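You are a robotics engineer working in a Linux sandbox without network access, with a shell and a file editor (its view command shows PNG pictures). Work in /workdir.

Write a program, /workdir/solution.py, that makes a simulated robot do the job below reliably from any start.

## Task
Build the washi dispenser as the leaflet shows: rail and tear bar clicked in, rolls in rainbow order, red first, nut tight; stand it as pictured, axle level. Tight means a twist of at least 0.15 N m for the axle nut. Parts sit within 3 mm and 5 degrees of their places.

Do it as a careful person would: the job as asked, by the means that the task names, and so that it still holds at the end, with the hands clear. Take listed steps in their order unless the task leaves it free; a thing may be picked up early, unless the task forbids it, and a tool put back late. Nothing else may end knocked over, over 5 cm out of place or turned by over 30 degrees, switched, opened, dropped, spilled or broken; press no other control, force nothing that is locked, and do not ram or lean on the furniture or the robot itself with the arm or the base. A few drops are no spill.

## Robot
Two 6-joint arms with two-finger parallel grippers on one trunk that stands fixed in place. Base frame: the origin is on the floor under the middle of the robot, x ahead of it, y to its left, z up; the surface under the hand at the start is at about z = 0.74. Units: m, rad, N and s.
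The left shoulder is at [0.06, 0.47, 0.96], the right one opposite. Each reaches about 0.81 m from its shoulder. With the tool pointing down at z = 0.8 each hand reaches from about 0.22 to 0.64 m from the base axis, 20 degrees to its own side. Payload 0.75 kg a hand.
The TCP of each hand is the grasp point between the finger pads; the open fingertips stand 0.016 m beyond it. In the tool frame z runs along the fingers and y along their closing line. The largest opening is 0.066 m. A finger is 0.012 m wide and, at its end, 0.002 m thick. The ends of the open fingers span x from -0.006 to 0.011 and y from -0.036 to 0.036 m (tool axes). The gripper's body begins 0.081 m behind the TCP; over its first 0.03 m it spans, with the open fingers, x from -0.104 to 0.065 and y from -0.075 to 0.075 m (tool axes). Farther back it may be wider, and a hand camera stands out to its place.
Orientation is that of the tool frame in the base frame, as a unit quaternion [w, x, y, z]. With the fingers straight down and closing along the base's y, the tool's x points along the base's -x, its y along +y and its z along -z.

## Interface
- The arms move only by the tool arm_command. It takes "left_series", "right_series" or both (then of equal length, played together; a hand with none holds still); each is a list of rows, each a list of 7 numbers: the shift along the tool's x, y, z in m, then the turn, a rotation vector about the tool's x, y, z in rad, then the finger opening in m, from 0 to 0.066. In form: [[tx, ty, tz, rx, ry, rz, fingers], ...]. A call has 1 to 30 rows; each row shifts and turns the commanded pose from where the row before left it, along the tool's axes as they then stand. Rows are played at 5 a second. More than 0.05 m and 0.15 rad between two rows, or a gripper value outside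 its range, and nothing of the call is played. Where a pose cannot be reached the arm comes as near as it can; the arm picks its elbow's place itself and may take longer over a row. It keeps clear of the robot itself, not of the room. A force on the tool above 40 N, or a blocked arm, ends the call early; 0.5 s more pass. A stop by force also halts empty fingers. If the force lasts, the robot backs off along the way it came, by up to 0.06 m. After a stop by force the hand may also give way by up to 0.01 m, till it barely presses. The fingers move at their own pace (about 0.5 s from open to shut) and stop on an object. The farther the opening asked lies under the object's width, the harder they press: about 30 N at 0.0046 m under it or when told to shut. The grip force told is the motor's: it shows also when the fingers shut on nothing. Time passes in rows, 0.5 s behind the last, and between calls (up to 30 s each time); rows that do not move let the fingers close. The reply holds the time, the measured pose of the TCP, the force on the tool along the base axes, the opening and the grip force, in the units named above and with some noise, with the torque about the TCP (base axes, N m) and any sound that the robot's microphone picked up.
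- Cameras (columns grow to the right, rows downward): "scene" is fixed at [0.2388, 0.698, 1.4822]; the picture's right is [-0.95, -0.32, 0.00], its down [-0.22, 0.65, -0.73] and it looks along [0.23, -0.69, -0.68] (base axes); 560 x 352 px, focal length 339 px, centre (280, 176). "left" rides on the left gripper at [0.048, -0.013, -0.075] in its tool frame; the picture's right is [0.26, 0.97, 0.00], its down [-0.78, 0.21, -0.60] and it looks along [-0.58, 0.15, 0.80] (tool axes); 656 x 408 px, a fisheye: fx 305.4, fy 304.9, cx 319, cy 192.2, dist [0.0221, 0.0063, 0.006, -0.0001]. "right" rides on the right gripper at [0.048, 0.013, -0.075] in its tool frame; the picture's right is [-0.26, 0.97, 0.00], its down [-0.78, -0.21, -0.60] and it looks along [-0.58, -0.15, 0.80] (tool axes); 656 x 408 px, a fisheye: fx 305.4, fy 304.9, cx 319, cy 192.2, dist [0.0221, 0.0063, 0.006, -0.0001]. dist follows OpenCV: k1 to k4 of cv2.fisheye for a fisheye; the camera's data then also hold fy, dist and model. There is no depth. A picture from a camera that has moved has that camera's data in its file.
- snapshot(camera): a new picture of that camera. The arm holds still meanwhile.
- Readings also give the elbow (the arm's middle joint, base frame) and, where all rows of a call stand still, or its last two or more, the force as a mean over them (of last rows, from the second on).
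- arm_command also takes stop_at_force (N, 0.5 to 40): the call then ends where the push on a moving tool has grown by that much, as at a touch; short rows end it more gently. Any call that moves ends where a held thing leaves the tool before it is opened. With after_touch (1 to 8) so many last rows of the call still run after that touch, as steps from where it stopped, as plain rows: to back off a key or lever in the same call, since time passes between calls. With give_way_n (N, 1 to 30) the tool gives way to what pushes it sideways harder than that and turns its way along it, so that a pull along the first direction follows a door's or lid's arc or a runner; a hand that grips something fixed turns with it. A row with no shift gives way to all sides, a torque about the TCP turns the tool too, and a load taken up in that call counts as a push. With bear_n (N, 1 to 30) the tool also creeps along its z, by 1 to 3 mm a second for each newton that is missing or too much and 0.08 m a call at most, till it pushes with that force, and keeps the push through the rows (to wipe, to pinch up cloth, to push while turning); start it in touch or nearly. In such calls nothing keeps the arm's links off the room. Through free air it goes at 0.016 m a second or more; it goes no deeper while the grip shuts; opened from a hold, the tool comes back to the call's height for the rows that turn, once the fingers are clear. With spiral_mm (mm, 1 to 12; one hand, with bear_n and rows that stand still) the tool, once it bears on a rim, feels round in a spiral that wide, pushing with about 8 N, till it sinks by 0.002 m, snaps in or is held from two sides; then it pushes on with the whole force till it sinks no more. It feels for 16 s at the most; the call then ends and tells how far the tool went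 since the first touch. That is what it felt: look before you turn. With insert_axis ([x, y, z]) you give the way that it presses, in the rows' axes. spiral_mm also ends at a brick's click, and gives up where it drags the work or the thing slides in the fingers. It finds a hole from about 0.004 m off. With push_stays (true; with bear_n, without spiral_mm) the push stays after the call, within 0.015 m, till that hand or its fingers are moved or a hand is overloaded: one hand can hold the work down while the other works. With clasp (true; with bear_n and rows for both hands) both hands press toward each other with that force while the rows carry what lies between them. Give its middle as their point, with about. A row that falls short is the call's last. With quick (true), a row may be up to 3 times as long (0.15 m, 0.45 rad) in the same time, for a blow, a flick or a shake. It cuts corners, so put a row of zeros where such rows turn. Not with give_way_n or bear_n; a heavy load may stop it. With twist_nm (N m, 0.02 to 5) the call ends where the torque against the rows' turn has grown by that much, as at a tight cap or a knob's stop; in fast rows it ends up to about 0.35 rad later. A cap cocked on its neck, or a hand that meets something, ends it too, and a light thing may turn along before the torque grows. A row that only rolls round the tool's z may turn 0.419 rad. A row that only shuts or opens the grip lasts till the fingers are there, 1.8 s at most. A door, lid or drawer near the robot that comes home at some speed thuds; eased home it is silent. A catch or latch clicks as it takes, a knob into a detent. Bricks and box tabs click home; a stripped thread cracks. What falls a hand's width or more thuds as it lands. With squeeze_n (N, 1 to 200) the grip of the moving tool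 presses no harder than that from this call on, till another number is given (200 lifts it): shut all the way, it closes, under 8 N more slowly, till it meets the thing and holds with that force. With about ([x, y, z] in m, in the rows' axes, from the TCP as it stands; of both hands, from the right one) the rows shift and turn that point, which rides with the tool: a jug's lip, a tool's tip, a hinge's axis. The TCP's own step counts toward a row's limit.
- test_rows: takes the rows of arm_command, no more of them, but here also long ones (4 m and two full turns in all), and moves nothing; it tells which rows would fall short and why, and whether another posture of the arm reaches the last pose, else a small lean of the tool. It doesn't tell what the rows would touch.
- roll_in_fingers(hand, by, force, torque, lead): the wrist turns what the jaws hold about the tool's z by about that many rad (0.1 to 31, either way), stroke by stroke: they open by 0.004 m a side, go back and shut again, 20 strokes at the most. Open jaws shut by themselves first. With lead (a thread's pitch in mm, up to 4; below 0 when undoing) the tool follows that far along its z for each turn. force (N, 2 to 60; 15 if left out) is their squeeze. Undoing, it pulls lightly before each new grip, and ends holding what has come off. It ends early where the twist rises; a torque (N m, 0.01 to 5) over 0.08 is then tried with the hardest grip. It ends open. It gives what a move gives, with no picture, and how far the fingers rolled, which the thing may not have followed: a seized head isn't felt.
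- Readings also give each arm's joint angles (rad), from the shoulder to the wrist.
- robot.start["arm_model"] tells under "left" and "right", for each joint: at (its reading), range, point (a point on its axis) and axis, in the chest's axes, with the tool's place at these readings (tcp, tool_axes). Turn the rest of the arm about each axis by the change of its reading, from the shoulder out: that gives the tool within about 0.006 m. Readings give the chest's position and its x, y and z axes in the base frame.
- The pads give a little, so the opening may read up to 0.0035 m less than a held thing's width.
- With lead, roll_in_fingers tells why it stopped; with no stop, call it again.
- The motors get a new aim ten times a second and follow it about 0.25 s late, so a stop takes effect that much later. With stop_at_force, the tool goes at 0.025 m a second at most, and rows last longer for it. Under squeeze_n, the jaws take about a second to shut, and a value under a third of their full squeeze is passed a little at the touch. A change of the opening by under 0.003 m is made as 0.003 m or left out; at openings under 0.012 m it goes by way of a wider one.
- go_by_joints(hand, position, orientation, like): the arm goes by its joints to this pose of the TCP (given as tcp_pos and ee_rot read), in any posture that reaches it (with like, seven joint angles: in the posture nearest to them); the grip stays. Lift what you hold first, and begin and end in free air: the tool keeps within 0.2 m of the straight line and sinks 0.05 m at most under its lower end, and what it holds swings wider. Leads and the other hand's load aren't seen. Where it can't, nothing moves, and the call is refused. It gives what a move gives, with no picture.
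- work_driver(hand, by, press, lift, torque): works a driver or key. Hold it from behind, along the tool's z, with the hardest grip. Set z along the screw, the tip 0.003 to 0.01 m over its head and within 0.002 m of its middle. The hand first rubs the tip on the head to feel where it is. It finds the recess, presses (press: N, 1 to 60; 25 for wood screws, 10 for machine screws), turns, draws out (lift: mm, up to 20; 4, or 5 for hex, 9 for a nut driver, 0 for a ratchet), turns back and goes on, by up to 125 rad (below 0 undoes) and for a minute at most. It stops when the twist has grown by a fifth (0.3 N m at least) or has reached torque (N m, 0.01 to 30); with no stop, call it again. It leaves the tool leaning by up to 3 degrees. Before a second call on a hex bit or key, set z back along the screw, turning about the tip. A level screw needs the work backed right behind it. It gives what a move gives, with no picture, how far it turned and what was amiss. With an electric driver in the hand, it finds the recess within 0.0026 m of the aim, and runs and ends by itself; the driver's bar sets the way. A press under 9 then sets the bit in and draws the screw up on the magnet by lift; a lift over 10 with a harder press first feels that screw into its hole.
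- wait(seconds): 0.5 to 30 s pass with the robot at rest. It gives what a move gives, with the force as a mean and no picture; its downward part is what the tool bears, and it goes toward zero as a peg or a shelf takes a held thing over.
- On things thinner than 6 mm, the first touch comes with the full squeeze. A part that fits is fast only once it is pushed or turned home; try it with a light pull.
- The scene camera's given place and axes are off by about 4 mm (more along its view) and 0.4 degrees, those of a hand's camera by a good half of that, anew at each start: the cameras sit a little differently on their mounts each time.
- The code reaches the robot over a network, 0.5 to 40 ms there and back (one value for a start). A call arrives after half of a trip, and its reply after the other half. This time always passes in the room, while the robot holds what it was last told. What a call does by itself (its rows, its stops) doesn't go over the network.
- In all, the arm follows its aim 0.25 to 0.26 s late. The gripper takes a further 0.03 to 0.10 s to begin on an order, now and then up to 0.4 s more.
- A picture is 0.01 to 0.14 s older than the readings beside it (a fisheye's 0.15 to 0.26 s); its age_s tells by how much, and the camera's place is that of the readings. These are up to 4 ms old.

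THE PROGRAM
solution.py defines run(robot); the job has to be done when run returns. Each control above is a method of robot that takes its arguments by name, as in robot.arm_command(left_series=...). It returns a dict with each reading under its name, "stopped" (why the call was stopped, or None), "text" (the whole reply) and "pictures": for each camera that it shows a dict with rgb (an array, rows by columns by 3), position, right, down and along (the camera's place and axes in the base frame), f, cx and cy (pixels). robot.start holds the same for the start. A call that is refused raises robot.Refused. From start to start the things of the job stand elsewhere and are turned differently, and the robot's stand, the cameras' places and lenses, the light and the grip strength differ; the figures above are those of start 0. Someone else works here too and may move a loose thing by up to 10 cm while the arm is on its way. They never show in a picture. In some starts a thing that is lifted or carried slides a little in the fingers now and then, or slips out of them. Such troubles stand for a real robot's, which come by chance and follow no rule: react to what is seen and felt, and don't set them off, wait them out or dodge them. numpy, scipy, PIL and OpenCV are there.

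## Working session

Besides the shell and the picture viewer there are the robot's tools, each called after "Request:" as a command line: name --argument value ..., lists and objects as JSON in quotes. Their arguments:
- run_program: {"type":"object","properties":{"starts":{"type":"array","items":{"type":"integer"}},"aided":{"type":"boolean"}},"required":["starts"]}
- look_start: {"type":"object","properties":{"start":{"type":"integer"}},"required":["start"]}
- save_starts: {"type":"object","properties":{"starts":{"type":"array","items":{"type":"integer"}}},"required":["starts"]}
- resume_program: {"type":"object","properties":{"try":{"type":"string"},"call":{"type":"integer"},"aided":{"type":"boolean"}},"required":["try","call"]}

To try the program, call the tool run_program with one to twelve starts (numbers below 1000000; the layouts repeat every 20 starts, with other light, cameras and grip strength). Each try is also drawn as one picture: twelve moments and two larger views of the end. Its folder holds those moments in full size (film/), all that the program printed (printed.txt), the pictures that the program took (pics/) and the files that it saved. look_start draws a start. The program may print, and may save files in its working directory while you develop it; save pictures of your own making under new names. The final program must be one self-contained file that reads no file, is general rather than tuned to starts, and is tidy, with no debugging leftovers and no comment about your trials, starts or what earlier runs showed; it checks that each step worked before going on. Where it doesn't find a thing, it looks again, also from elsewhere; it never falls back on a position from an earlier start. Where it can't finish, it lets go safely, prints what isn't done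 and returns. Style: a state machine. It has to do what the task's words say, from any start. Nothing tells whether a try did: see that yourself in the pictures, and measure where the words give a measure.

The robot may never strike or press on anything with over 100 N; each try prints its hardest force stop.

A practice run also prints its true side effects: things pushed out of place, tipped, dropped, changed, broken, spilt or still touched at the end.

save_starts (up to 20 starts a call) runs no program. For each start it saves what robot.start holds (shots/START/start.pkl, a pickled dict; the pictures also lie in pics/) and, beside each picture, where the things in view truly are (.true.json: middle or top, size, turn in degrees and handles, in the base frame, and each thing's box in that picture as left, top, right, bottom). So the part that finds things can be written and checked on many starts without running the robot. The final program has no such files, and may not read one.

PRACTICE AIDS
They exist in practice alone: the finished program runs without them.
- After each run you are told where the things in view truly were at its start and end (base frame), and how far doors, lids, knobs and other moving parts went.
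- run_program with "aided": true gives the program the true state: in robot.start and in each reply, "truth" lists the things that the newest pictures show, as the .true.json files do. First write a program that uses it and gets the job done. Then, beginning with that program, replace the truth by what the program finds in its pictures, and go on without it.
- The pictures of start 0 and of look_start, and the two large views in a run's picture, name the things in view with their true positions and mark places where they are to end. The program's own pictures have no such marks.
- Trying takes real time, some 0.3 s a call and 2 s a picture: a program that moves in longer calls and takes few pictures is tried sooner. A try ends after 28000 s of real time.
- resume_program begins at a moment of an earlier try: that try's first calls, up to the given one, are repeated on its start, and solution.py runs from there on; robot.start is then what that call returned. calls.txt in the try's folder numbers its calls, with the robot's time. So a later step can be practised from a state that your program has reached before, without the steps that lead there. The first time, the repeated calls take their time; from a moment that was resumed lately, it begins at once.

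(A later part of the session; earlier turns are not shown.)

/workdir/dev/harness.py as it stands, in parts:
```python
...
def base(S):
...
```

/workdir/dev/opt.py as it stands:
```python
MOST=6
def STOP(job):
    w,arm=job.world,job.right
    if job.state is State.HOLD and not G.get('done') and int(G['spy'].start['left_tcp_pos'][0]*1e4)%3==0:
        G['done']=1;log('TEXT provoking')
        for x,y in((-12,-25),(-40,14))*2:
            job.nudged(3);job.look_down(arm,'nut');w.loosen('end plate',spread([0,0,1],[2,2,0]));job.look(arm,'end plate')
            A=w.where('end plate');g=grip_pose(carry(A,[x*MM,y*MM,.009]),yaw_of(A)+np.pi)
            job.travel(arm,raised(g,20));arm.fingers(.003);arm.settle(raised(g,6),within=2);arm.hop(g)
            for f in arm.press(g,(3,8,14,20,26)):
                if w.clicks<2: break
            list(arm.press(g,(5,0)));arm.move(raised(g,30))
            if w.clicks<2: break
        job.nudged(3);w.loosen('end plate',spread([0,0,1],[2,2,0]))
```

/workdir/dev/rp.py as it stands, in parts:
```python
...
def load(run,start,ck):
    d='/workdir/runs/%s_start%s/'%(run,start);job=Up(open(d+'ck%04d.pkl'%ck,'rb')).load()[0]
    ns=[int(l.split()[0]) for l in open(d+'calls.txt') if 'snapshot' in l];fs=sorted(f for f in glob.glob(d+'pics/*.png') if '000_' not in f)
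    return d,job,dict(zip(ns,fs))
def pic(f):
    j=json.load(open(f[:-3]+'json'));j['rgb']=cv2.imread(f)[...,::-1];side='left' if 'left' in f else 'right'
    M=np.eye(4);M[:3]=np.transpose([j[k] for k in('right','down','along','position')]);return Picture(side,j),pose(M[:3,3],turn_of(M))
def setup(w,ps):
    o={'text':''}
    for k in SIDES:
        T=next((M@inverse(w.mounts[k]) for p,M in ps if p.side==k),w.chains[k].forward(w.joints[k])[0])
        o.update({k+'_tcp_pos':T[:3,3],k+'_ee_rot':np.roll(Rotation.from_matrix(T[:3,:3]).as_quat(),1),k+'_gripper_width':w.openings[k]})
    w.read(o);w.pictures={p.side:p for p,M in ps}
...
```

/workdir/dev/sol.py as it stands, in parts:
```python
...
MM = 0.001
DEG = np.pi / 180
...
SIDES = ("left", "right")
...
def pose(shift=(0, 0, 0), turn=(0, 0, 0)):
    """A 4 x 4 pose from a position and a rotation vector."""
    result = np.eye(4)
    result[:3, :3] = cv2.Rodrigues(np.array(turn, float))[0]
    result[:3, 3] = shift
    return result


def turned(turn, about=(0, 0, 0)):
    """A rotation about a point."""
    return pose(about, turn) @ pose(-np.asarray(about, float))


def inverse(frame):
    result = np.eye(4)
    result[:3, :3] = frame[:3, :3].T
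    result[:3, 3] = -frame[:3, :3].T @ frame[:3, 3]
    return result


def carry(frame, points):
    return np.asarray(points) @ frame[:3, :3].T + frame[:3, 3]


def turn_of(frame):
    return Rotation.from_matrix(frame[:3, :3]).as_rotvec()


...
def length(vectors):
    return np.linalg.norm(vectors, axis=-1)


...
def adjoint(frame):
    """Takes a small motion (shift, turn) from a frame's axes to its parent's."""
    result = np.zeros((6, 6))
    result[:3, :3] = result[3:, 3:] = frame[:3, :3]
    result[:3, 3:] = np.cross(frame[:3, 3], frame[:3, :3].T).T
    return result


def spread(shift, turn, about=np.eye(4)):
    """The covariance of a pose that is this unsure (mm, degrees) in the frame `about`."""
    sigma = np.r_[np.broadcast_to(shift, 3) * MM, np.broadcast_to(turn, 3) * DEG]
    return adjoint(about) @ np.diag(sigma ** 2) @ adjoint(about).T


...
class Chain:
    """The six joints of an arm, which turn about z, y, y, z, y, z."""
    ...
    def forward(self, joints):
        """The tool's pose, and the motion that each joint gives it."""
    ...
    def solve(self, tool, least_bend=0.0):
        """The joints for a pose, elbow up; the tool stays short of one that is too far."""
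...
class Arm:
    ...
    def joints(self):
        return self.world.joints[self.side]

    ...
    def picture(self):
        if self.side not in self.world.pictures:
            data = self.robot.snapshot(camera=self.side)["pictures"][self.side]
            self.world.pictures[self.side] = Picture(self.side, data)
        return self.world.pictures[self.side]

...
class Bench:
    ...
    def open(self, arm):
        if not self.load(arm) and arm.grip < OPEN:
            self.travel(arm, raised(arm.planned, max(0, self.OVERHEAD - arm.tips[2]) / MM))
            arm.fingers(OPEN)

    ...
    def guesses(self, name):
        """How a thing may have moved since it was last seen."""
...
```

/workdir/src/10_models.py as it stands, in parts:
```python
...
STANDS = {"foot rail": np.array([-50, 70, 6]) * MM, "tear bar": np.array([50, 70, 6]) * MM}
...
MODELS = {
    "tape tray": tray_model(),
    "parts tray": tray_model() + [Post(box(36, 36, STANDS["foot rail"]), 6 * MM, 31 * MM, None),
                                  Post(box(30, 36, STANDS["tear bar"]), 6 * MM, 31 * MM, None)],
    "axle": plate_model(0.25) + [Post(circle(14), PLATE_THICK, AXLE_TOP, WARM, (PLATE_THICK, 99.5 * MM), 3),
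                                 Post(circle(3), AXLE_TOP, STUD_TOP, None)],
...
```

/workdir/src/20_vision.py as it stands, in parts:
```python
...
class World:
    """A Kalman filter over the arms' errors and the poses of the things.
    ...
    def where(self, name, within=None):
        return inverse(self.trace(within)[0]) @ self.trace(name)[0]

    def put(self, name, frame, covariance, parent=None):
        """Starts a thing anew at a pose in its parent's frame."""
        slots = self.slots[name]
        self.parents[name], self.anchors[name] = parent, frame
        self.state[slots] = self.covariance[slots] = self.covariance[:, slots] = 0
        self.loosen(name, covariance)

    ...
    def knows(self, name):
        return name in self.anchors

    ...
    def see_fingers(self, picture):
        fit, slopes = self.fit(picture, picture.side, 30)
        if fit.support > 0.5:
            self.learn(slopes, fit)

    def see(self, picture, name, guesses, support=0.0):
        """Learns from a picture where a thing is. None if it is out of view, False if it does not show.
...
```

```bash
cd /workdir; cat dev/trace.py; echo ------; cat dev/rp.py; echo ------; cat dev/d4.py; echo ------; cat dev/d6.py; echo -----; cat dev/dry.py
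```

```text
import pickle,time,traceback,os,sys
np.set_printoptions(precision=1,suppress=True,linewidth=200)
NAMES={'dispenser axle':'axle','dispenser parts tray':'parts tray','axle nut':'nut',**{c+' striped washi roll':c for c in RAINBOW}}
LOG=open('log.txt','w')
def log(*a): print(*a,file=LOG,flush=True)
RESUME=None
class Spy:
    def __init__(s,r):
        s.r=r;s.start=r.start;s.Refused=r.Refused;s.n=0;s.raw={};s.clock=0;s.note(r.start)
    def note(s,o):
        s.clock=o.get('clock',s.clock)
        for t in o.get('truth',[]):
            n=NAMES.get(t['name'],t['name']);old=s.raw.get(n);s.raw[n]=t
            if old and n in MODELS and G.get('job') and G['job'].world.parents.get(n) is None and length(np.subtract(old['centre'],t['centre']))>.004:
                log('   TRUTH moved #%d'%s.n,n,old['centre'],old['yaw'],'->',s.tell(n))
    def tell(s,n):
        t=s.raw.get(n);return t and '%s yaw %s tilt %s z %s'%(t['centre'][:2],t['yaw'],t['tilt'],t['foot_top_z'])
    def __getattr__(s,name):
        f=getattr(s.r,name)
        def g(**kw):
            s.n+=1
            try: o=f(**kw)
            except s.Refused as e: log('   #%d REFUSED'%s.n,e);raise
            s.note(o)
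            extra=[l for l in o['text'].split('\n') if not l.replace('left','right').startswith(('right_tcp','right_ee','right_force','right_mean','right_wrist','right_grip','right_joint','right_elbow','clock','chest','right joints'))]
            if name!='snapshot' and (extra or o['stopped']): log('   #%d TEXT'%s.n,[e.replace('; the commanded pose is now the measured one','').replace('approached as far as the arm can','') for e in extra])
            if name!='snapshot': s.last=o
            if 'twist_nm' in kw: s.twist=o
            return o
        return g
G={}
class Pk(pickle.Pickler):
    def persistent_id(s,o):
        if isinstance(o,Spy): return 'robot'
        if isinstance(o,State): return 'State.'+o.name
        if isinstance(o,type) and globals().get(o.__name__) is o and o.__module__==Job.__module__: return o.__name__
class Up(pickle.Unpickler):
    def persistent_load(s,k): return G['spy'] if k=='robot' else eval(k)
def overlay(pic,fits,s=2):
    im=cv2.resize(np.clip(pic.image,0,255).astype(np.uint8),None,fx=s,fy=s,interpolation=cv2.INTER_LINEAR)
    for f in fits:
        ok=getattr(f,'found',None)
        for i,u in enumerate(f.pixels):
            c=(0,255,0) if ok is not None and len(ok)==len(f.pixels) and ok[i] else (255,0,255)
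            cv2.circle(im,(int((u[0]+.5)*s),int((u[1]+.5)*s)),1,c,-1)
    return im
def patch(cls,name):
    def deco(f):
        old=getattr(cls,name,None)
        if old: setattr(cls,name,lambda *a,**k:f(old,*a,**k))
    return deco
def p6(T): return '%s%s'%(T[:3,3]/MM,turn_of(T)/DEG)
FITS=[]
@patch(World,'fit')
def _(old,s,*a):
    r=old(s,*a);FITS.append(r[0]);return r
@patch(World,'learn')
def _(old,s,sl,fit):
    G['learnt']=fit;return old(s,sl,fit)
@patch(World,'see')
def _(old,s,pic,name,*a,**k):
    FITS.clear();G['learnt']=None;r=old(s,pic,name,*a,**k);n=G['spy'].n
    if not FITS: log('  see',n,pic.side[0],name,'no guesses');return r
    f=G['learnt'] or max(FITS,key=lambda f:f.support)
    log('  see',n,pic.side[0],name,r,'%d/%.2f/%.1f g%d'%(f.count,f.support,f.surprise,FITS.index(f)),(s.parents[name] or '')[:1],p6(s.anchors[name]),G['spy'].tell(name) if s.parents[name] not in SIDES or not r else '')
    cv2.imwrite('v%04d_%s_%s.jpg'%(n,pic.side[0],name.replace(' ','')),overlay(pic,[f])[...,::-1],[1,80])
    return r
@patch(Arm,'settle')
def _(old,s,goal,point=TIPS,**k):
    n=G['spy'].n;e=s.miss(goal,point)
    try: return old(s,goal,point,**k)
    finally: log('  settle',G['spy'].n,s.side[0],e,'->',s.miss(goal,point),G['spy'].n-n)
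MOT=open('motion.txt','w')
@patch(Arm,'follow')
def _(old,s,path,learn=0.0,**k):
    b=s.bias
    try: old(s,path,learn,**k)
    finally: print(G['spy'].n,s.side[0],learn,'q',s.plan.round(2).tolist(),'err',((s.joints-s.plan)*1e3).round().astype(int),'bias',(b*1e3).round().astype(int),'miss',s.miss(s.planned),file=MOT,flush=True)
@patch(Arm,'sink')
def _(old,s,goal,*a,**k):
    n=G['spy'].n;r=old(s,goal,*a,**k);log('  sink',G['spy'].n,s.side[0],s.miss(goal),G['spy'].n-n,s.reply[s.side+'_force']);return r
@patch(Arm,'fingers')
def _(old,s,w,*a,**k):
    old(s,w,*a,**k)
    if w==0: G['q']=s.joints[5]
    if w==0: log('  shut',G['spy'].n,s.side[0],'%.1f'%(s.opening/MM),s.reply[s.side+'_grip_force'])
@patch(Job,'turn_nut')
def _(old,s,*a,**k):
    r=old(s,*a,**k);o=G['spy'].twist;q=G['q']
    log('  turn',G['spy'].n,a,r,'by %.0f'%((s.right.joints[5]-q)/DEG),'%.1f'%(s.right.opening/MM),o['right_wrist_torque'],o['right_force'],G['spy'].tell('nut'));return r
@patch(Bench,'choose_grasp')
def _(old,s,arm,name,*a,**k):
    g=old(s,arm,name,*a,**k);T=s.world.where(name)@g
    log('  grasp',name,'tilt %.0f'%(180-lean_of(T)/DEG),'q',s.world.joints_for(arm.side,T).round(2).tolist());return g
for _n in [n for n in dir(Job) if n.startswith('on_')]:
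    @patch(Job,_n)
    def _(old,s):
        try: return old(s)
        except Setback as e: log('SETBACK #%d'%G['spy'].n,str(e)[:50],[G['spy'].tell(n) for n in map(s.load,s.arms) if n],'@',' < '.join(f.name for f in traceback.extract_tb(e.__traceback__)[::-1] if f.name not in('_','<lambda>')));raise
def run(robot):
    spy=G['spy']=Spy(robot)
    try:
        if RESUME and robot.start.get('clock',1)>0:
            cks=[Up(open('/workdir/runs/%s_start%s/ck%04d.pkl'%(*c.split(':')[:2],int(c.split(':')[2])),'rb')).load() for c in RESUME.split()]
            st=robot.start
            def far(c):
                w=c[0].world
                if 'far_hook' in globals(): return sum(length(np.subtract(c[2][k]['centre'],v['centre'])) for k,v in spy.raw.items() if k in c[2])
                if 'left_tcp_pos' in st: return sum(length(w.chains[k].forward(w.joints[k])[0][:3,3]-st[k+'_tcp_pos']) for k in SIDES)
                return sum(length((w.chains[k].forward(w.joints[k])[0]@w.mounts[k])[:3,3]-p['position']) for k,p in st['pictures'].items() if k in SIDES)
            job,spy.n,spy.raw=c=min(cks,key=far);log('resumed',spy.n,far(c))
            if 'prepare' in globals(): prepare(job)
        else: job=Job(spy)
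        G['job']=job;t0=time.time();setbacks=0
        while job.state is not State.DONE:
            pics,job.world.pictures=job.world.pictures,{}
            for a in job.arms: a.reply={k:v for k,v in a.reply.items() if k!='pictures'}
            Pk(open('ck%04d.pkl'%spy.n,'wb')).dump((job,spy.n,spy.raw));job.world.pictures=pics
            log('STATE #%d'%spy.n,job.state.name,job.todo[:1],'clock %.0f real %.0f cpu %.0f'%(spy.clock,time.time()-t0,time.process_time()))
            setbacks+=job.state is State.RECOVER
            if setbacks>globals().get('MOST',99) or globals().get('STOP',lambda j:0)(job): print('halt');break
            job.step()
        log('END #%d'%spy.n,job.todo,'setbacks',setbacks,'clock %.0f real %.0f'%(spy.clock,time.time()-t0))
        for n in PARTS: log('  final',n,spy.tell(n))
    except Exception: log(traceback.format_exc());print('EXC')
------
# offline replay of looks: rp.py run start ck upto [names]
from util import *
import re,sol
class Up(pickle.Unpickler):
    def persistent_load(s,k): return None if k=='robot' else eval(k)
def load(run,start,ck):
    d='/workdir/runs/%s_start%s/'%(run,start);job=Up(open(d+'ck%04d.pkl'%ck,'rb')).load()[0]
    ns=[int(l.split()[0]) for l in open(d+'calls.txt') if 'snapshot' in l];fs=sorted(f for f in glob.glob(d+'pics/*.png') if '000_' not in f)
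    return d,job,dict(zip(ns,fs))
def pic(f):
    j=json.load(open(f[:-3]+'json'));j['rgb']=cv2.imread(f)[...,::-1];side='left' if 'left' in f else 'right'
    M=np.eye(4);M[:3]=np.transpose([j[k] for k in('right','down','along','position')]);return Picture(side,j),pose(M[:3,3],turn_of(M))
def setup(w,ps):
    o={'text':''}
    for k in SIDES:
        T=next((M@inverse(w.mounts[k]) for p,M in ps if p.side==k),w.chains[k].forward(w.joints[k])[0])
        o.update({k+'_tcp_pos':T[:3,3],k+'_ee_rot':np.roll(Rotation.from_matrix(T[:3,:3]).as_quat(),1),k+'_gripper_width':w.openings[k]})
    w.read(o);w.pictures={p.side:p for p,M in ps}
F=[];of,ol,os_=World.fit,World.learn,World.see;Q={}
def f(s,*a): r=of(s,*a);F.append(r[0]);return r
def l(s,sl,fit): Q['l']=fit;ol(s,sl,fit)
def se(s,p,name,*a,**k):
    F.clear();Q['l']=None;r=os_(s,p,name,*a,**k);b=Q['l'] or max(F,key=lambda f:f.support)
    Q.setdefault('out',[]).append((p.side[0],name,r,b.support,F.index(b),s.anchors[name][:3,3]/MM,b,p));return r
World.fit,World.learn,World.see=f,l,se
def replay(run,start,ck,upto,names):
    d,job,P=load(run,start,ck);w=job.world;ns=[n for n in P if ck<n<=upto];Q['out']=[]
    for n in ns:
        if n-1 in ns: continue
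        setup(w,[pic(P[k]) for k in(n,n+1) if k in ns])
        for name in names: job.watch(name)
    return Q['out']
if __name__=='__main__':
    np.set_printoptions(precision=1)
    for o in replay(sys.argv[1],sys.argv[2],int(sys.argv[3]),int(sys.argv[4]),sys.argv[5:]): print(*o[:3],'%.2f g%d'%o[3:5],o[5])
------
from rp import *
import copy,os
np.set_printoptions(precision=1)
def calib(run,st,doubt):
    d,job,P=load(run,st,0);w=job.world;L=open(d+'log.txt').read().split('STATE')[1];T={}
    for m in re.finditer(r'see (\d+) (\w) (\w+ tray|axle) True.*\] \[(.*?)\] yaw (\S+)',L):
        n,name=int(m[1]),m[3];F_=pose([*map(float,m[4].split(',')),.74],float(m[5])*DEG*Z);T[name]=F_@pose([.016,.003,0]) if name=='axle' else F_
        if name=='axle': T['n']=n;continue
        setup(w,[pic(P[n])]);arm=job.left if m[2]=='l' else job.right;T[m[2]]=n
        if not w.knows(name):
            w.see_fingers(arm.picture())
            fr=[f for f in matches(arm.picture(),w.camera(arm.side)[0],MODELS[name],np.eye(4),np.arange(-120,-59,6)*DEG,TABLE,8*MM,most=3) if f[1,3]*F_[1,3]>0]
            w.put(name,fr[0],spread(0,0));assert w.see(arm.picture(),name,[(f,spread([doubt,doubt,.2],[.05,.05,doubt/4])) for f in fr],.6)
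        else: job.look(arm,name)
    return job,P,T
def err(w,name,T,side):
    e=w.where(name)[:2,3]-T[name][:2,3];u=unit(T[name][:2,3]-w.chains[side].shoulder[:2]);f,sl=w.trace(name);C=adjoint(pose(-f[:3,3]))@sl;C=(C@w.covariance@C.T)[:2,:2];v=np.array([-u[1],u[0]])
    return np.array([e@u/MM,e@v/MM,wrap(yaw_of(f)-yaw_of(T[name]))/DEG,np.sqrt(u@C@u)/MM,np.sqrt(v@C@v)/MM])
if __name__=='__main__':
  for st in (27,20,22,23,25,29):
    for doubt in(20,100):
        job,P,T=calib('044',st,doubt);w=job.world
        print(st,doubt,err(w,'tape tray',T,'left'),err(w,'parts tray',T,'right'),*[w.state[w.slots[k]][:3]/DEG for k in SIDES])
------
from rp import *
import os
np.set_printoptions(precision=1)
S0=World.ARM_SIGMA.copy()
def full(run,st,sig,pin=True):
    World.ARM_SIGMA=S0.copy();d,job,P=load(run,st,0);w=job.world
    for k in SIDES:
        i=w.slots[k][:3];w.covariance[i,i]=(np.array(sig)*DEG)**2
    sur=[];state='';done=set()
    for l in open(d+'log.txt'):
        if l.startswith('STATE'): state=l.split()[2]
        m=re.match(r'  see (\d+) (\w) (.*?) True \S+ g\d+  \[.*\] \[(.*?)\] yaw (\S+) tilt 0 z \[(.*?),',l)
        if not m or state not in('SURVEY','FETCH') or m[3] in(*STANDS,'nut') or (m[3]=='axle' and state!='SURVEY'): continue
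        n,name=int(m[1]),m[3];T=pose([*map(float,m[4].split(',')),float(m[6])],float(m[5])*DEG*Z)
        if name in('axle','end plate'): T=T@pose([.016,.003,0])
        if n not in P or (n,name) in done: continue
        done.add((n,name));pp=pic(P[n])
        if pp[0].side[0]!=m[2]: continue
        setup(w,[pp]);arm=job.left if m[2]=='l' else job.right
        if n<3: w.see_fingers(arm.picture())
        if not w.knows(name) or length(w.where(name)[:3,3]-T[:3,3])>.004: w.put(name,T,spread([.4,.4,.3],[.05,.05,.3]))
        if w.see(arm.picture(),name,job.guesses(name)[:1]): sur.append(Q['l'].surprise**2)
        else: sur.append(np.nan)
    return w,np.array(sur)
if __name__=='__main__':
  R=[]
  for run,sts in (('044',range(20,32)),('035',(1,4,6,7,9,10,12,14,15,17,18,19))):
    for st in sts:
        try: w,s=full(run,st,[2,2.5,3])
        except Exception as e: print(run,st,repr(e)[:80]);continue
        R+=[np.r_[w.state[w.slots[k]][:12]/DEG,k=='left'] for k in SIDES]
        print(st,len(s),np.isnan(s).sum(),'%.2f'%np.nanmean(s),*[w.state[w.slots[k]][[0,1,2,3,4,5,7,8]]/DEG for k in SIDES],flush=True)
  print(np.sqrt(np.diag(w.covariance))[:12]/DEG);np.save('offs.npy',R)
-----
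# kinematic dry run: perfect robot, truth instead of vision
from util import *
import sol,traceback,os
class Fake:
    class Refused(Exception): pass
    def __init__(s,st):
        s.start=st;s.T={k:World.tool_reading(st,k) for k in SIDES};s.w={k:.066 for k in SIDES};s.n=0;s.rows=0;s.stat={};s.job=None;s.turned=0
    def reply(s,stop=None):
        o=dict(stopped=stop,text='snap' if s.job and s.job.state is State.FIT and s.job.world.clicks<int(os.environ.get('CL',2)) else '')
        for k in SIDES: o.update({k+'_tcp_pos':s.T[k][:3,3],k+'_ee_rot':np.roll(Rotation.from_matrix(s.T[k][:3,:3]).as_quat(),1),k+'_gripper_width':s.w[k],k+'_wrist_torque':[0,0,0],k+'_joint angles':[0]*7})
        return o
    def go_by_joints(s,hand,position,orientation,like):
        s.T[hand]=pose(position,Rotation.from_quat(np.roll(orientation,-1)).as_rotvec());return s.reply()
    def arm_command(s,**kw):
        s.n+=1;J=s.job;k='left' if 'left_series' in kw else 'right';ch=J.world.chains[k]
        for r in kw[k+'_series']:
            assert length(r[:3])<.05 and (length(r[3:6])<.15 or length(r[:5])<1e-6),r
            q0=ch.solve(s.T[k]);s.T[k]=s.T[k]@pose(r[:3],r[3:6]);q=ch.solve(s.T[k]);s.rows+=1
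            tag=J.state.name+(':'+J.todo[0] if J.todo else '')
            P=[np.vstack([carry(s.T[x],HP),carry(s.T[x],[[0,0,-.14],[0,0,-.2]])]) for x in SIDES]
            gap=length(P[0][:,None]-P[1][None]).min();wr=carry(s.T[k],-.2*Z)
            for key,v in(('j5',q[4]),('low',min(P[SIDES.index(k)][:-4,2])-.74),('j3',q[2]),('j6',3.14-abs(q[5])),('j4',3.14-abs(q[3])),('-dq',-np.abs(q-q0)[:5].max()),('gap',gap),('body',length(wr[:2]*[1,.6]))):
                if v<s.stat.get(key,(9,))[0]: s.stat[key]=(round(float(v),2),tag)
            n='axle' if J.state is State.PLACE_BASE else 'dispenser' if J.state in(State.MAKE_ROOM,State.RECLICK) else J.todo[0] if J.todo else 'nut'
            s.w[k]=r[6] or (.055 if k=='left' and not J.todo else PARTS[n].width*MM)
        if 'twist_nm' in kw:
            s.turned+=1
            if s.turned>2: return s.reply('torque grew')
        return s.reply()
HP=np.array([(x,y,-81) for x in(-30,0,65) for y in(-75,0,75)]+[(-104,y,z) for y in(-22,22) for z in(-81,-120)]+[(4,y,16) for y in(-35,35)])*MM
class Dry(Job):
    def look(s,a,n):
        if n=='nut' and not s.todo: s.world.anchors['nut']=pose(.110*Z)
        return True
    def find_tray(s,a,t): s.world.put(t,s.T[t],spread(0,0))
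    def spot(s,a,n,rests=None):
        s.world.put(n,s.T.get(n,s.T['tape tray']@pose(.006*Z)),spread(0,0));return True
    def choose_grasp(s,a,n,d):
        g=super().choose_grasp(a,n,d);s.g.append('%s%d%s'%(n[:2],round(180-lean_of(g)/DEG),'' if a.reaches(d(g)) else '!'));return g
def lead(s,j): s.plan=j;return j
def sink(s,goal,force,most,wiggle=0):
    s.k=getattr(s,"k",0)+(most>20);d=6*(most>20 and s.k%2==0);s.hop(raised(goal,-d));return 3 if most==4 else .5 if most>20 else most+.1
def press(s,goal,forces,wiggle=0):
    for f in forces: yield f
Arm.lead=lead;Arm.sink=sink;Arm.press=press
Arm.picture=lambda s:None;World.see_fingers=lambda s,p:None;World.see=lambda *a,**k:True
for s in map(int,sys.argv[1:]):
    r=Fake(pickle.load(open(f'/workdir/shots/{s}/start.pkl','rb')));J=r.job=Dry(r);J.T=start_truth(s);J.g=[];sol.tape_colour=lambda p,f:J.todo[0];t0=time.time();sol.print=lambda *a:None
    while J.state is not State.DONE:
        J.step()
        if J.state is State.RECOVER: print('  setback',J.failed,J.trouble);break
    print(s,J.site()[:2,3],r.n,r.rows,'%.0fs'%(time.time()-t0),*J.g,*['%s %s %s'%(k,v[0],v[1][:9]) for k,v in r.stat.items()])
```

```bash
cd /workdir; echo "MOST=6" > dev/opt.py; cat dev/util.py; cat > dev/d7.py <<'EOF'
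from rp import *
import os
np.set_printoptions(precision=1)
N=36
TOOL,BASE=np.arange(24,30),np.arange(30,36)
class W2(World):
    def hand(s,side,joints):
        own,chain=s.state[s.slots[side]],s.chains[side]
        tool,screws=chain.forward(joints)
        levers=-(screws[:3].T+np.cross(screws[3:].T,carry(tool,-0.11*Z)))[:,2]
        tool,screws=chain.forward(joints+own[s.OFFSET]+own[s.SAG]*levers)
        B=pose(own[BASE][:3])@turned(own[BASE][3:],chain.shoulder)
        return B@tool@pose(*own[TOOL].reshape(2,3))@pose(*own[s.PLAY].reshape(2,3)),adjoint(B)@screws,levers
    def trace(s,name):
        f,sl=World.trace(s,name)
        if name in SIDES:
            sl[:,s.slots[name][TOOL]]=adjoint(f);sl[:,s.slots[name][BASE]]=adjoint(pose(s.chains[name].shoulder))
        return f,sl
def conv(w,sig):
    w.__class__=W2
    w.slots={name:np.arange(N)+N*i for i,name in enumerate(SIDES)}
    w.slots.update({name:np.arange(6)+2*N+6*i for i,name in enumerate(MODELS)})
    w.state=np.zeros(2*N+6*len(MODELS));w.covariance=np.diag(np.r_[sig,sig,np.zeros(6*len(MODELS))]**2)
def sigma(off=(1,.7,.8,3,3,3),sag=(0,.015,.015,.03,.03,0),tool=(0,0),base=(0,0)):
    return np.r_[np.array(off)*DEG,sag,World.ARM_SIGMA[12:],[tool[0]*MM]*3,[tool[1]*DEG]*3,[base[0]*MM]*3,[base[1]*DEG]*3]
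def full(run,st,sig):
    d,job,P=load(run,st,0);w=job.world;conv(w,sig)
    sur=[];state='';done=set();rec=[]
    for l in open(d+'log.txt'):
        if l.startswith('STATE'): state=l.split()[2]
        m=re.match(r'  see (\d+) (\w) (.*?) True \S+ g\d+  \[.*\] \[(.*?)\] yaw (\S+) tilt 0 z \[(.*?),',l)
        if not m or state not in('SURVEY','FETCH') or m[3] in(*STANDS,'nut') or (m[3]=='axle' and state!='SURVEY'): continue
        n,name=int(m[1]),m[3];T=pose([*map(float,m[4].split(',')),float(m[6])],float(m[5])*DEG*Z)
        if name in('axle','end plate'): T=T@pose([.016,.003,0])
        if n not in P or (n,name) in done: continue
        done.add((n,name));pp=pic(P[n])
        if pp[0].side[0]!=m[2]: continue
        setup(w,[pp]);arm=job.left if m[2]=='l' else job.right
        if n<3: w.see_fingers(arm.picture())
        if not w.knows(name) or length(w.where(name)[:3,3]-T[:3,3])>.004: w.put(name,T,spread([.4,.4,.3],[.05,.05,.3]))
        if w.see(arm.picture(),name,job.guesses(name)[:1]):
            sur.append(Q['l'].surprise**2)
        else: sur.append(np.nan)
    return w,np.array(sur)
if __name__=='__main__':
  for st in (27,20,22,23,25,29):
    for nm,sig in (('now',sigma()),('wide',sigma(off=(2,2.5,3,3,3,3))),('tool',sigma(tool=(10,3))),('base',sigma(base=(10,1))),('both',sigma(tool=(10,3),base=(10,1)))):
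        w,s=full('044',st,sig)
        print(st,nm,len(s),np.isnan(s).sum(),'%.2f'%np.nanmean(s),*[(lambda o:'%s%s%s%s'%(o[:6]/DEG,o[TOOL][:3]/MM,o[TOOL][3:]/DEG,o[BASE][:3]/MM))(w.state[w.slots[k]]) for k in SIDES],flush=True)
EOF
cd dev; time python3 d7.py
```

```text
< truncated: earlier output is in /tmp/bash_jobs.1000/1736ff7dcf4a/stdout >
. 0. 0.] [ 0.8 -1.9  2.2  1.1 -4.6 -1.1][ 3.5  2.1 -3.6][-0.3 -0.3 -2. ][0. 0. 0.]
27 base 28 0 1.28 [-0.2 -0.  -0.2  1.3  2.  -2.6][0. 0. 0.][0. 0. 0.][ 6.9 -1.6 -0. ] [-0.  -0.  -0.5  1.  -3.6 -3.7][0. 0. 0.][0. 0. 0.][-15.   -2.1  -1. ]
27 both 28 0 0.93 [-0.2  0.1 -0.2  1.4  2.  -1.3][-0.1  0.9  0.8][ 0.1 -0.1 -1.2][ 6.4 -2.3  1. ] [ 0.1 -0.1 -0.5  1.  -3.5 -1.9][-0.5  1.5 -0.6][-0.2 -0.1 -1.8][-14.3  -3.5  -1.8]
20 now 57 0 1.77 [-1.4 -0.4  0.4  3.2 -1.   0.3][0. 0. 0.][0. 0. 0.][0. 0. 0.] [-0.2  0.5 -0.5  0.2  0.9  1.7][0. 0. 0.][0. 0. 0.][0. 0. 0.]
20 wide 57 0 1.73 [-1.4 -0.4  0.4  3.2 -1.   0.3][0. 0. 0.][0. 0. 0.][0. 0. 0.] [-0.2  0.5 -0.6  0.2  0.9  1.7][0. 0. 0.][0. 0. 0.][0. 0. 0.]
20 tool 57 0 1.65 [-1.4 -0.5  0.4  3.1 -1.   0.2][-0.3 -0.2  0.5][-0.2 -0.1  0. ][0. 0. 0.] [-0.3  0.6 -0.4  0.3  0.7  0.7][-0.7  0.  -1.5][-0.  -0.2  0.9][0. 0. 0.]
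20 base 57 0 1.02 [-0.5 -0.3  0.1  3.1 -0.8  0.3][0. 0. 0.][0. 0. 0.][-3.6 -4.7 -0.7] [-0.   0.2  0.1  0.3  0.5  1.8][0. 0. 0.][0. 0. 0.][ 2.8 -0.2  2.2]
20 both 57 0 0.92 [-0.5 -0.2  0.1  3.1 -0.9  0. ][-0.8  0.4 -0.3][-0.  -0.1  0.3][-4.3 -4.3 -1.3] [-0.   0.3 -0.   0.3  0.6  0.7][-0.5  0.1 -0.8][-0.1 -0.2  0.9][ 2.3 -0.6  0.8]
22 now 43 6 4.91 [-1.2 -2.   2.   1.  -4.1 -4.5][0. 0. 0.][0. 0. 0.][0. 0. 0.] [-0.9 -0.4  0.5  2.6 -0.1 -0.8][0. 0. 0.][0. 0. 0.][0. 0. 0.]
22 wide 43 6 4.53 [-1.2 -2.1  2.1  1.  -4.1 -4.5][0. 0. 0.][0. 0. 0.][0. 0. 0.] [-0.9 -0.4  0.6  2.6 -0.1 -0.8][0. 0. 0.][0. 0. 0.][0. 0. 0.]
22 tool 43 6 3.49 [-1.  -1.7  1.3  1.  -3.6 -1.4][ 2.9 -1.5  0.7][-0.1 -0.4 -3. ][0. 0. 0.] [-1.  -0.3  0.5  2.6 -0.2 -0.6][-1.1  0.8 -1.2][-0.2 -0.3 -0.3][0. 0. 0.]
22 base 43 0 1.54 [-0.  -0.3 -0.6  1.2 -3.3 -4. ][0. 0. 0.][0. 0. 0.][-14.4  -2.5  -0.6] [-0.4 -0.   0.7  2.4 -0.6 -0.7][0. 0. 0.][0. 0. 0.][ 0.7 -0.2  2.8]
22 both 43 0 0.82 [-0.1 -0.1 -0.5  1.2 -3.5 -2.3][-0.8  1.3  0.1][ 0.  -0.2 -1.7][-14.5  -2.   -0.3] [-0.4 -0.1  0.3  2.6 -0.1 -0.4][-1.4  1.2 -0.8][-0.2 -0.2 -0.3][ 0.5 -2.2 -0.2]
23 now 43 0 2.28 [-0.7  1.2 -1.4  2.7  1.9 -0.7][0. 0. 0.][0. 0. 0.][0. 0. 0.] [ 0.  -0.1  0.1  0.6 -0.3  1. ][0. 0. 0.][0. 0. 0.][0. 0. 0.]
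23 wide 43 0 2.18 [-0.7  1.3 -1.5  2.7  1.9 -0.7][0. 0. 0.][0. 0. 0.][0. 0. 0.] [ 0.  -0.1  0.1  0.6 -0.4  1. ][0. 0. 0.][0. 0. 0.][0. 0. 0.]
23 tool 43 0 1.43 [-0.8  0.9 -0.9  2.7  1.5 -0.6][-2.4  0.2 -0.5][-0.1 -0.  -0.2][0. 0. 0.] [-0.1 -0.2 -0.1  0.6 -0.2  0.5][-0.6  1.3  0.6][-0.2 -0.1  0.5][0. 0. 0.]
23 base 43 0 1.02 [-0.3  0.1 -0.2  2.7  1.5 -0.8][0. 0. 0.][0. 0. 0.][ 4.9 -2.3  0.5] [-0.2 -0.1 -0.2  0.5 -0.3  0.8][0. 0. 0.][0. 0. 0.][-2.3  1.3  0.6]
23 both 43 0 0.84 [-0.4  0.2 -0.3  2.7  1.5 -0.5][-0.6  0.5 -0.8][-0.  -0.2 -0.3][ 4.  -2.5 -0.2] [-0.1 -0.1 -0.4  0.5 -0.   0.3][-0.8  1.  -0.8][-0.2 -0.1  0.5][-2.  -0.1 -1.5]
25 now 43 0 1.88 [ 0.2  0.3 -0.3  0.   0.5 -2.7][0. 0. 0.][0. 0. 0.][0. 0. 0.] [-1.6 -0.3  0.1  4.1  0.3 -0.1][0. 0. 0.][0. 0. 0.][0. 0. 0.]
25 wide 43 0 1.86 [ 0.2  0.3 -0.3  0.   0.5 -2.7][0. 0. 0.][0. 0. 0.][0. 0. 0.] [-1.6 -0.4  0.1  4.1  0.3 -0.1][0. 0. 0.][0. 0. 0.][0. 0. 0.]
25 tool 43 0 1.11 [ 0.1  0.1  0.   0.1  0.3 -1.2][-2.3 -0.3 -0.5][ 0.1  0.  -1.4][0. 0. 0.] [-1.6 -0.3  0.2  4.1  0.2  0.2][-0.8 -0.4 -0.6][-0.1 -0.4 -0.4][0. 0. 0.]
25 base 43 0 0.97 [ 0.2 -0.3  0.6  0.1  0.2 -2.6][0. 0. 0.][0. 0. 0.][ 3.7 -1.8  1.3] [-0.6  0.   0.3  4.   0.   0.2][0. 0. 0.][0. 0. 0.][ 1.9 -2.9  0.7]
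25 both 43 0 0.63 [ 0.1 -0.2  0.5  0.1  0.2 -1.2][-1.2  0.3 -0.3][ 0.2 -0.1 -1.4][ 2.7 -1.4  0.4] [-0.6  0.1  0.1  4.1  0.2  0.1][-1.4  0.1 -0.4][-0.1 -0.2 -0.2][ 0.5 -3.7 -0.7]
29 now 43 0 3.11 [ 1.   0.2 -0.4 -1.9  1.2 -0.2][0. 0. 0.][0. 0. 0.][0. 0. 0.] [ 1.3 -0.4  0.7 -1.8 -1.7  1.8][0. 0. 0.][0. 0. 0.][0. 0. 0.]
29 wide 43 0 3.05 [ 1.   0.2 -0.4 -1.9  1.2 -0.2][0. 0. 0.][0. 0. 0.][0. 0. 0.] [ 1.3 -0.5  0.7 -1.8 -1.7  1.8][0. 0. 0.][0. 0. 0.][0. 0. 0.]
29 tool 43 0 1.59 [ 0.8  0.2 -0.  -1.8  0.7 -0. ][-1.8  2.1 -0.9][ 0.1  0.1 -0. ][0. 0. 0.] [ 1.1 -0.3  0.5 -1.8 -1.7  1.5][-0.5  1.8 -1.1][-0.1 -0.3  0.4][0. 0. 0.]
Still running in the background as job /tmp/bash_jobs.1000/1736ff7dcf4a (pid 8601).
```

```bash
cd /workdir/dev; cat > d8.py <<'EOF'
from d7 import *
REC=[]
ofit=World.fit
def fit(s,p,name,reach):
    r=ofit(s,p,name,reach);r[0].meta=(p.side,name);return r
World.fit=fit
olearn=World.learn
def learn(s,sl,f):
    side,name=f.meta;ic=np.linalg.inv(f.covariance)
    REC.append(('see',side,name,s.joints[side].copy(),f.start,ic-np.linalg.inv(f.prior),ic@f.change));olearn(s,sl,f);Q['out']=[]
World.learn=learn
oput=World.put
def put(s,n,T,*a): REC.append(('put',n,T));oput(s,n,T,*a)
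World.put=put
run=sys.argv[1]
for st in map(int,sys.argv[2:]):
    REC.clear()
    try: w,s=full(run,st,sigma(tool=(3,1),base=(10,.5)))
    except Exception as e: print(run,st,repr(e)[:80]);continue
    pickle.dump((list(REC),{k:w.chains[k].shoulder for k in SIDES},w.mounts),open('/tmp/cal_%s_%d.pkl'%(run,st),'wb'))
    print(st,len(s),np.isnan(s).sum(),'%.2f'%np.nanmean(s),flush=True)
EOF
export OMP_NUM_THREADS=1 OPENBLAS_NUM_THREADS=1; (timeout 550 python3 d8.py 044 20 21 22 23 24 25 26 27 28 29 30 31 > /tmp/a.txt 2>&1 & timeout 550 python3 d8.py 035 1 4 6 7 9 10 12 14 15 17 18 19 > /tmp/b.txt 2>&1; wait); paste /tmp/a.txt /tmp/b.txt
```

```text
20 57 0 0.91	035 1 AttributeError("'W2' object has no attribute 'clicks'")
21 22 0 1.33	035 4 AttributeError("'W2' object has no attribute 'clicks'")
22 43 0 0.86	035 6 AttributeError("'W2' object has no attribute 'clicks'")
23 43 0 0.85	035 7 AttributeError("'W2' object has no attribute 'clicks'")
24 43 0 1.15	035 9 AttributeError("'W2' object has no attribute 'clicks'")
25 43 0 0.66	035 10 AttributeError("'W2' object has no attribute 'clicks'")
26 43 0 0.77	035 12 AttributeError("'W2' object has no attribute 'clicks'")
27 28 0 0.97	035 14 AttributeError("'W2' object has no attribute 'clicks'")
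28 43 0 0.59	035 15 AttributeError("'W2' object has no attribute 'clicks'")
29 43 0 0.81	035 17 AttributeError("'W2' object has no attribute 'clicks'")
30 43 0 0.71	035 18 AttributeError("'W2' object has no attribute 'clicks'")
31 43 0 0.84	035 19 AttributeError("'W2' object has no attribute 'clicks'")
```

```bash
cd /workdir/dev; sed -i 's/    w.__class__=W2/    w.__class__=W2;w.clicks=0/' d7.py
export OMP_NUM_THREADS=1 OPENBLAS_NUM_THREADS=1; (timeout 550 python3 d8.py 035 1 4 6 7 9 10 > /tmp/a.txt 2>&1 & timeout 550 python3 d8.py 035 12 14 15 17 18 19 > /tmp/b.txt 2>&1; wait); paste /tmp/a.txt /tmp/b.txt
cat > d9.py <<'EOF'
# batch fit of arm models to recorded pose measurements
from util import *
np.set_printoptions(precision=1,suppress=True,linewidth=220)
def lg(T): return np.r_[T[:3,3],turn_of(T)]
def data():
    for f in sorted(glob.glob('/tmp/cal_*.pkl')):
        rec,sh,mounts=pickle.load(open(f,'rb'))
        for side in SIDES:
            T={};M=[];ids={};k=0
            for r in rec:
                if r[0]=='put': T[r[1]]=r[2];k+=1;ids[r[1]]=k
                elif r[1]==side: M.append((T.get(r[2]),ids.get(r[2]),*r[3:]))
            yield f[9:-4],side,Chain(sh[side]),mounts[side],M
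def columns(ch,mount,q,kind):
    """camera twist (world) per parameter"""
    tool,sc=ch.forward(q);lev=-(sc[:3].T+np.cross(sc[3:].T,carry(tool,-.11*Z)))[:,2]
    return tool,sc,lev
def cam(ch,mount,q,p):
    tool,sc=ch.forward(q);lev=-(sc[:3].T+np.cross(sc[3:].T,carry(tool,-.11*Z)))[:,2]
    t2=ch.forward(q+p[:6]+p[6:12]*lev)[0]
    J=(sc[:3].T+np.cross(sc[3:].T,tool[:3,3])).T
    return pose(p[18:21]+J[:,3:5]@p[21:23])@t2@mount@pose(p[12:15],p[15:18])
def normal(ch,mount,M,p):
    """linearised information about p (23), with play and truth noise marginalised"""
    ids=sorted({m[1] for m in M if m[1]});n=23+6*len(ids);H=np.zeros((n,n));g=np.zeros(n);c=0
    for T,i,q,start,L,eta in M:
        w,V=np.linalg.eigh(L);w=np.maximum(w,1e2);R=V/w@V.T;z=R@eta
        f=(lambda p:lg(inverse(start)@inverse(cam(ch,mount,q,p))@T)) if i else (lambda p:lg(inverse(start)@inverse(mount@pose(p[12:15],p[15:18]))))
        r0=f(p);A=np.zeros((6,n));A[:,:23]=np.array([(f(p+1e-6*e)-r0)/1e-6 for e in np.eye(23)]).T
        if i:
            k=23+6*ids.index(i);A[:,k:k+6]=np.eye(6);B=adjoint(inverse(start)@inverse(mount));R=R+B@np.diag(World.ARM_SIGMA[18:24]**2)@B.T
        W=np.linalg.inv(R);r=z-r0+A[:,:23]@p;H+=A.T@W@A;g+=A.T@W@r;c+=r@W@r
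    H[23:,23:]+=np.diag(np.tile(1/np.diag(spread([.4,.4,.3],[.05,.05,.3])),len(ids)))
    K=np.linalg.solve(H[23:,23:],np.c_[H[23:,:23],g[23:]])
    return H[:23,:23]-H[:23,23:]@K[:,:23],g[:23]-H[:23,23:]@K[:,23],c-g[23:]@K[:,23]
S=np.r_[World.ARM_SIGMA[:18],[.01]*3,[.06]*2]
if __name__=='__main__':
    out=[]
    for tag,side,ch,mount,M in data():
        p=np.zeros(23)
        for _ in range(3): H,g,c=normal(ch,mount,M,p);C=np.linalg.inv(H+np.diag(1/(S**2+1e-14)));p=C@g
        out.append((tag,side,H,g,c,len(M)))
        print(tag,side[0],len(M),p[:6]/DEG,p[7:11]*1e3,p[18:21]/MM,p[21:]/DEG,'chi %.0f'%(c-g@p),flush=True)
    print(np.sqrt(np.diag(C))[:6]/DEG,np.sqrt(np.diag(C))[18:21]/MM,np.sqrt(np.diag(C))[21:]/DEG)
    pickle.dump(out,open('/tmp/normal.pkl','wb'))
EOF
time python3 d9.py
```

```text
1 43 0 1.07	12 43 0 0.91
4 43 0 0.90	14 43 0 0.84
6 43 0 0.73	15 43 0 0.96
7 43 0 0.77	17 43 0 0.60
9 43 0 1.31	18 43 0 1.05
10 43 0 0.96	19 43 0 0.71
035_1 l 32 [-1.1  0.4 -0.1  4.7  1.3  3. ] [-1.1  7.   3.2 -3.1] [ 6.8 -3.9  1.2] [-1.1  0.2] chi 82
035_1 r 13 [-0.4 -0.3  0.6  1.5 -1.3 -1.4] [ 5.4 -6.5  2.3 16. ] [-2.2  1.2  1.3] [-0.5 -0. ] chi 38
035_10 l 32 [-0.8  0.3 -0.4  2.8  1.  -0.2] [-5.3  5.8  3.7 11.7] [ 3.7 -2.2  0.4] [-0.2  0.3] chi 59
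035_10 r 13 [-1.  -0.3 -0.1  3.3 -0.4 -1.8] [-1.7 -6.5  1.5 -8.9] [-4.7 -0.4 -1.3] [-1.  -0.4] chi 35
035_12 l 32 [-0.3  0.  -0.4  1.6  1.  -0.8] [  3.4  -6.   -0.4 -12.5] [ 2.2 -2.2 -1.5] [-0.4  0.3] chi 63
035_12 r 13 [-0.3  0.1  0.1 -0.2  1.5 -1.8] [ 4.8  3.4 -0.2 17.8] [6.3 1.  1.7] [1.2 0. ] chi 38
035_14 l 32 [ 0.9  0.1 -0.1 -3.2  0.8  5.9] [ 0.3 -1.9 -1.6 -8.8] [4.1 3.1 0.6] [-0.1  0.2] chi 56
035_14 r 13 [-0.3  0.1  0.1  0.7  2.1 -1.8] [-3.6  5.   2.4 11.2] [ 7.5 -0.4  1.1] [ 0.1 -0.3] chi 26
035_15 l 32 [ 0.7 -0.1  0.1 -2.4  0.1  2.7] [-1.3 -6.3  0.9 -5.5] [1.6 1.8 0.4] [-0.   0.1] chi 64
035_15 r 13 [-0.4 -0.2  0.1  2.3  2.3 -0.9] [ 0.7 -6.1  3.1 -4.8] [ 8.4 -1.8  0.1] [-0.6 -0.1] chi 30
035_17 l 32 [-0.5  0.1  0.2  2.1 -1.2 -3. ] [ -4.9  -2.1  -3.  -18.1] [-1.  -1.   0.6] [-0.4  0.3] chi 52
035_17 r 13 [-0.1  0.5 -0.  -0.  -0.4  0.1] [-6.4 -6.6  4.3  9.6] [-2.4  0.1  2.5] [ 0.2 -0. ] chi 24
035_18 l 32 [-1.3  0.1  0.2  4.9 -1.2 -5. ] [ -4.2  -3.4   2.5 -12.9] [-2.4 -4.8  0.6] [-0.   0.2] chi 51
035_18 r 13 [ 0.5  0.   0.5 -1.8 -1.5 -0.7] [ 0.4 -2.   2.4  7.7] [-1.5  1.2  2. ] [ 0.3 -0.1] chi 27
035_19 l 32 [ 0.8  0.2 -0.4 -3.5  2.4 -0.7] [  1.2  -0.4   1.  -11.4] [7.7 3.7 0.1] [0.5 0.1] chi 61
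035_19 r 13 [ 0.3  0.1  0.4 -1.2 -0.8 -0. ] [-2.3 -3.   2.9  4.4] [-2.1  2.   2.2] [-0.3 -0.2] chi 21
035_4 l 32 [-1.   0.1 -0.2  2.8 -4.3 -2.6] [  0.8  -2.3   3.8 -22. ] [-15.4   0.6  -0.6] [-0.5  0. ] chi 81
035_4 r 13 [ 0.  -0.1  0.1 -0.7 -0.1 -3.1] [ 4.6 -1.8 -0.6  6.3] [-0.5  2.   0.4] [ 0.3 -0. ] chi 20
035_6 l 32 [-0.8  0.2 -0.2  2.2  2.3 -2.9] [ -2.    2.2   3.  -11. ] [ 8.5 -0.4 -0.3] [-0.2  0.1] chi 44
035_6 r 13 [ 0.5  0.1 -0.3 -0.8 -0.4  2.6] [-1.1 -2.9  1.2 13.1] [-2.   0.8 -0.6] [-0.2  0.1] chi 22
035_7 l 32 [-0.4  0.1 -0.2  1.4  1.9 -2.4] [ -0.1  -1.1   2.5 -16. ] [ 7.2 -0.1 -0.6] [-0.1 -0. ] chi 48
035_7 r 13 [-0.1 -0.  -0.3  1.1 -3.5 -3.7] [-0.  -8.3  4.7 -0.1] [-14.   -2.7  -0.9] [ 0.1 -0.3] chi 29
035_9 l 32 [ 0.5 -0.2  0.4 -2.   0.8 -0.2] [ -0.5  -6.5   1.9 -16.7] [5.1 1.1 0.3] [0.3 0.1] chi 74
035_9 r 13 [ 0.4  0.2  0.3 -1.9 -1.9  1.4] [ 2.5 -0.9  2.   7. ] [-4.7  2.   3. ] [ 0.7 -0.1] chi 35
044_20 l 39 [-0.7 -0.   0.   3.3 -0.9  0.4] [ 0.2 -3.7  7.2 -0.2] [-3.4 -4.1 -0.2] [-0.5  0.1] chi 84
044_20 r 20 [-0.1  0.   0.3  0.2  0.5  1.7] [ 1.4 -3.   5.   9. ] [ 2.8 -1.3  2. ] [ 0.6 -0.4] chi 30
044_21 l 14 [-1.4  0.2  0.1  4.8  1.2  2.6] [ 2.3  4.6  6.2 -3.1] [ 7.  -3.2  1.2] [-0.9  0.2] chi 72
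044_21 r 10 [-0.5 -0.6  0.2  1.4 -0.9 -1.4] [7.3 1.9 0.  5. ] [-2.8  1.3 -1.1] [-0.3 -0.1] chi 30
044_22 l 32 [-0.1  0.2 -0.8  1.1 -3.3 -4.1] [  4.2   5.2   2.2 -18.4] [-14.6  -3.2  -0.5] [0.3 0.3] chi 73
044_22 r 13 [-0.8 -0.1  0.7  2.6 -0.6 -0.7] [-0.1 -2.5  0.8  6.1] [0.  0.8 3. ] [-0.5  0.1] chi 34
044_23 l 32 [-0.8  0.3 -0.2  2.7  1.5 -0.7] [-1.1 -5.7  2.1 -1.7] [ 4.9 -1.8  0.4] [-0.2 -0. ] chi 53
044_23 r 13 [-0.3 -0.1  0.   0.7 -0.3  0.9] [ 0.4 -2.7  1.7  3.9] [-3.4  1.5  0.1] [-0.6 -0.4] chi 21
044_24 l 32 [-0.9  0.3 -0.3  2.9 -4.6 -2.5] [-0.7 -1.9  3.6  3.8] [-15.6   1.3   0.4] [-0.8  0.2] chi 70
044_24 r 13 [ 0.1  0.1  0.2 -0.9 -0.4 -2.9] [ 1.5 -5.6 -0.7  8.8] [-0.1  0.7  1.1] [0.6 0.1] chi 32
044_25 l 32 [ 0.1 -0.3  0.6 -0.1  0.2 -2.7] [  1.8   3.2   0.3 -16.1] [ 3.4 -2.   1.4] [ 0.2 -0.1] chi 45
044_25 r 13 [-1.2 -0.2  0.2  4.1  0.1  0.1] [ 1.   0.2 -2.8  9.8] [ 1.8 -1.9  1. ] [-0.2  0.2] chi 43
044_26 l 31 [-0.8  0.1 -0.1  2.2  2.3 -2.7] [-0.1  1.4  3.7 -9.3] [ 8.3 -0.4 -0.8] [-0.1  0. ] chi 39
044_26 r 14 [ 0.4 -0.1 -0.  -0.8 -0.5  2.4] [ 1.2 -5.4  2.9  3.9] [-1.6  0.3 -1.1] [ 0.1 -0.2] chi 31
044_27 l 19 [-0.3  0.3 -0.2  1.4  2.  -2.6] [ -4.6   0.9   1.9 -12.6] [ 6.9 -1.  -0.3] [-0.3  0. ] chi 37
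044_27 r 11 [-0.1 -0.3 -0.4  1.2 -3.3 -3.6] [1.1 0.2 5.1 1.2] [-15.9  -2.1  -2.3] [-0.4 -0.6] chi 29
044_28 l 32 [ 0.4 -0.3  0.  -0.6  1.5 -0.7] [  4.2  -3.9  -0.8 -19.5] [ 4.5 -1.2 -1.3] [ 0.2 -0.1] chi 45
044_28 r 13 [-0.8 -0.1  0.4  2.6 -1.3 -1.8] [-0.6 -5.3 -2.   2.1] [-2.3 -0.9  1.7] [0.1 0.1] chi 28
044_29 l 32 [ 0.4 -0.3  0.2 -2.   0.9 -0.2] [  3.4   1.7   0.3 -19.8] [4.9 1.9 0.7] [0.3 0.1] chi 51
044_29 r 13 [ 0.3  0.2  0.3 -1.9 -2.   1.5] [ 4.8  4.   1.  14.8] [-5.1  3.4  2.9] [0.3 0. ] chi 32
044_30 l 32 [-0.7  0.1 -0.3  2.8  1.1 -0.1] [ 0.1 -2.7  2.4 -9.9] [ 2.7 -2.5 -0.8] [-0.2 -0. ] chi 53
044_30 r 13 [-0.7 -0.2  0.2  3.3 -0.6 -1.6] [ -3.2 -14.1   1.    4. ] [-4.5  0.8  0.1] [-1.4 -0.2] chi 50
044_31 l 32 [-0.4  0.1  0.2  1.6 -1.2 -0.9] [ -2.4  -7.5  -4.5 -16.6] [-2.8 -2.1  0.1] [-0.1  0.2] chi 44
044_31 r 13 [-0.8 -0.3  0.3  4.1  3.  -0.3] [ -0.  -11.    2.2 -19.6] [ 8.4 -2.  -0.3] [-1.6 -0.2] chi 46
[0.2 0.3 0.3 0.1 0.2 0.2] [1.2 1.3 1.4] [0.4 0.4]
real	0m41.300s
user	0m41.251s
sys	0m0.036s
```

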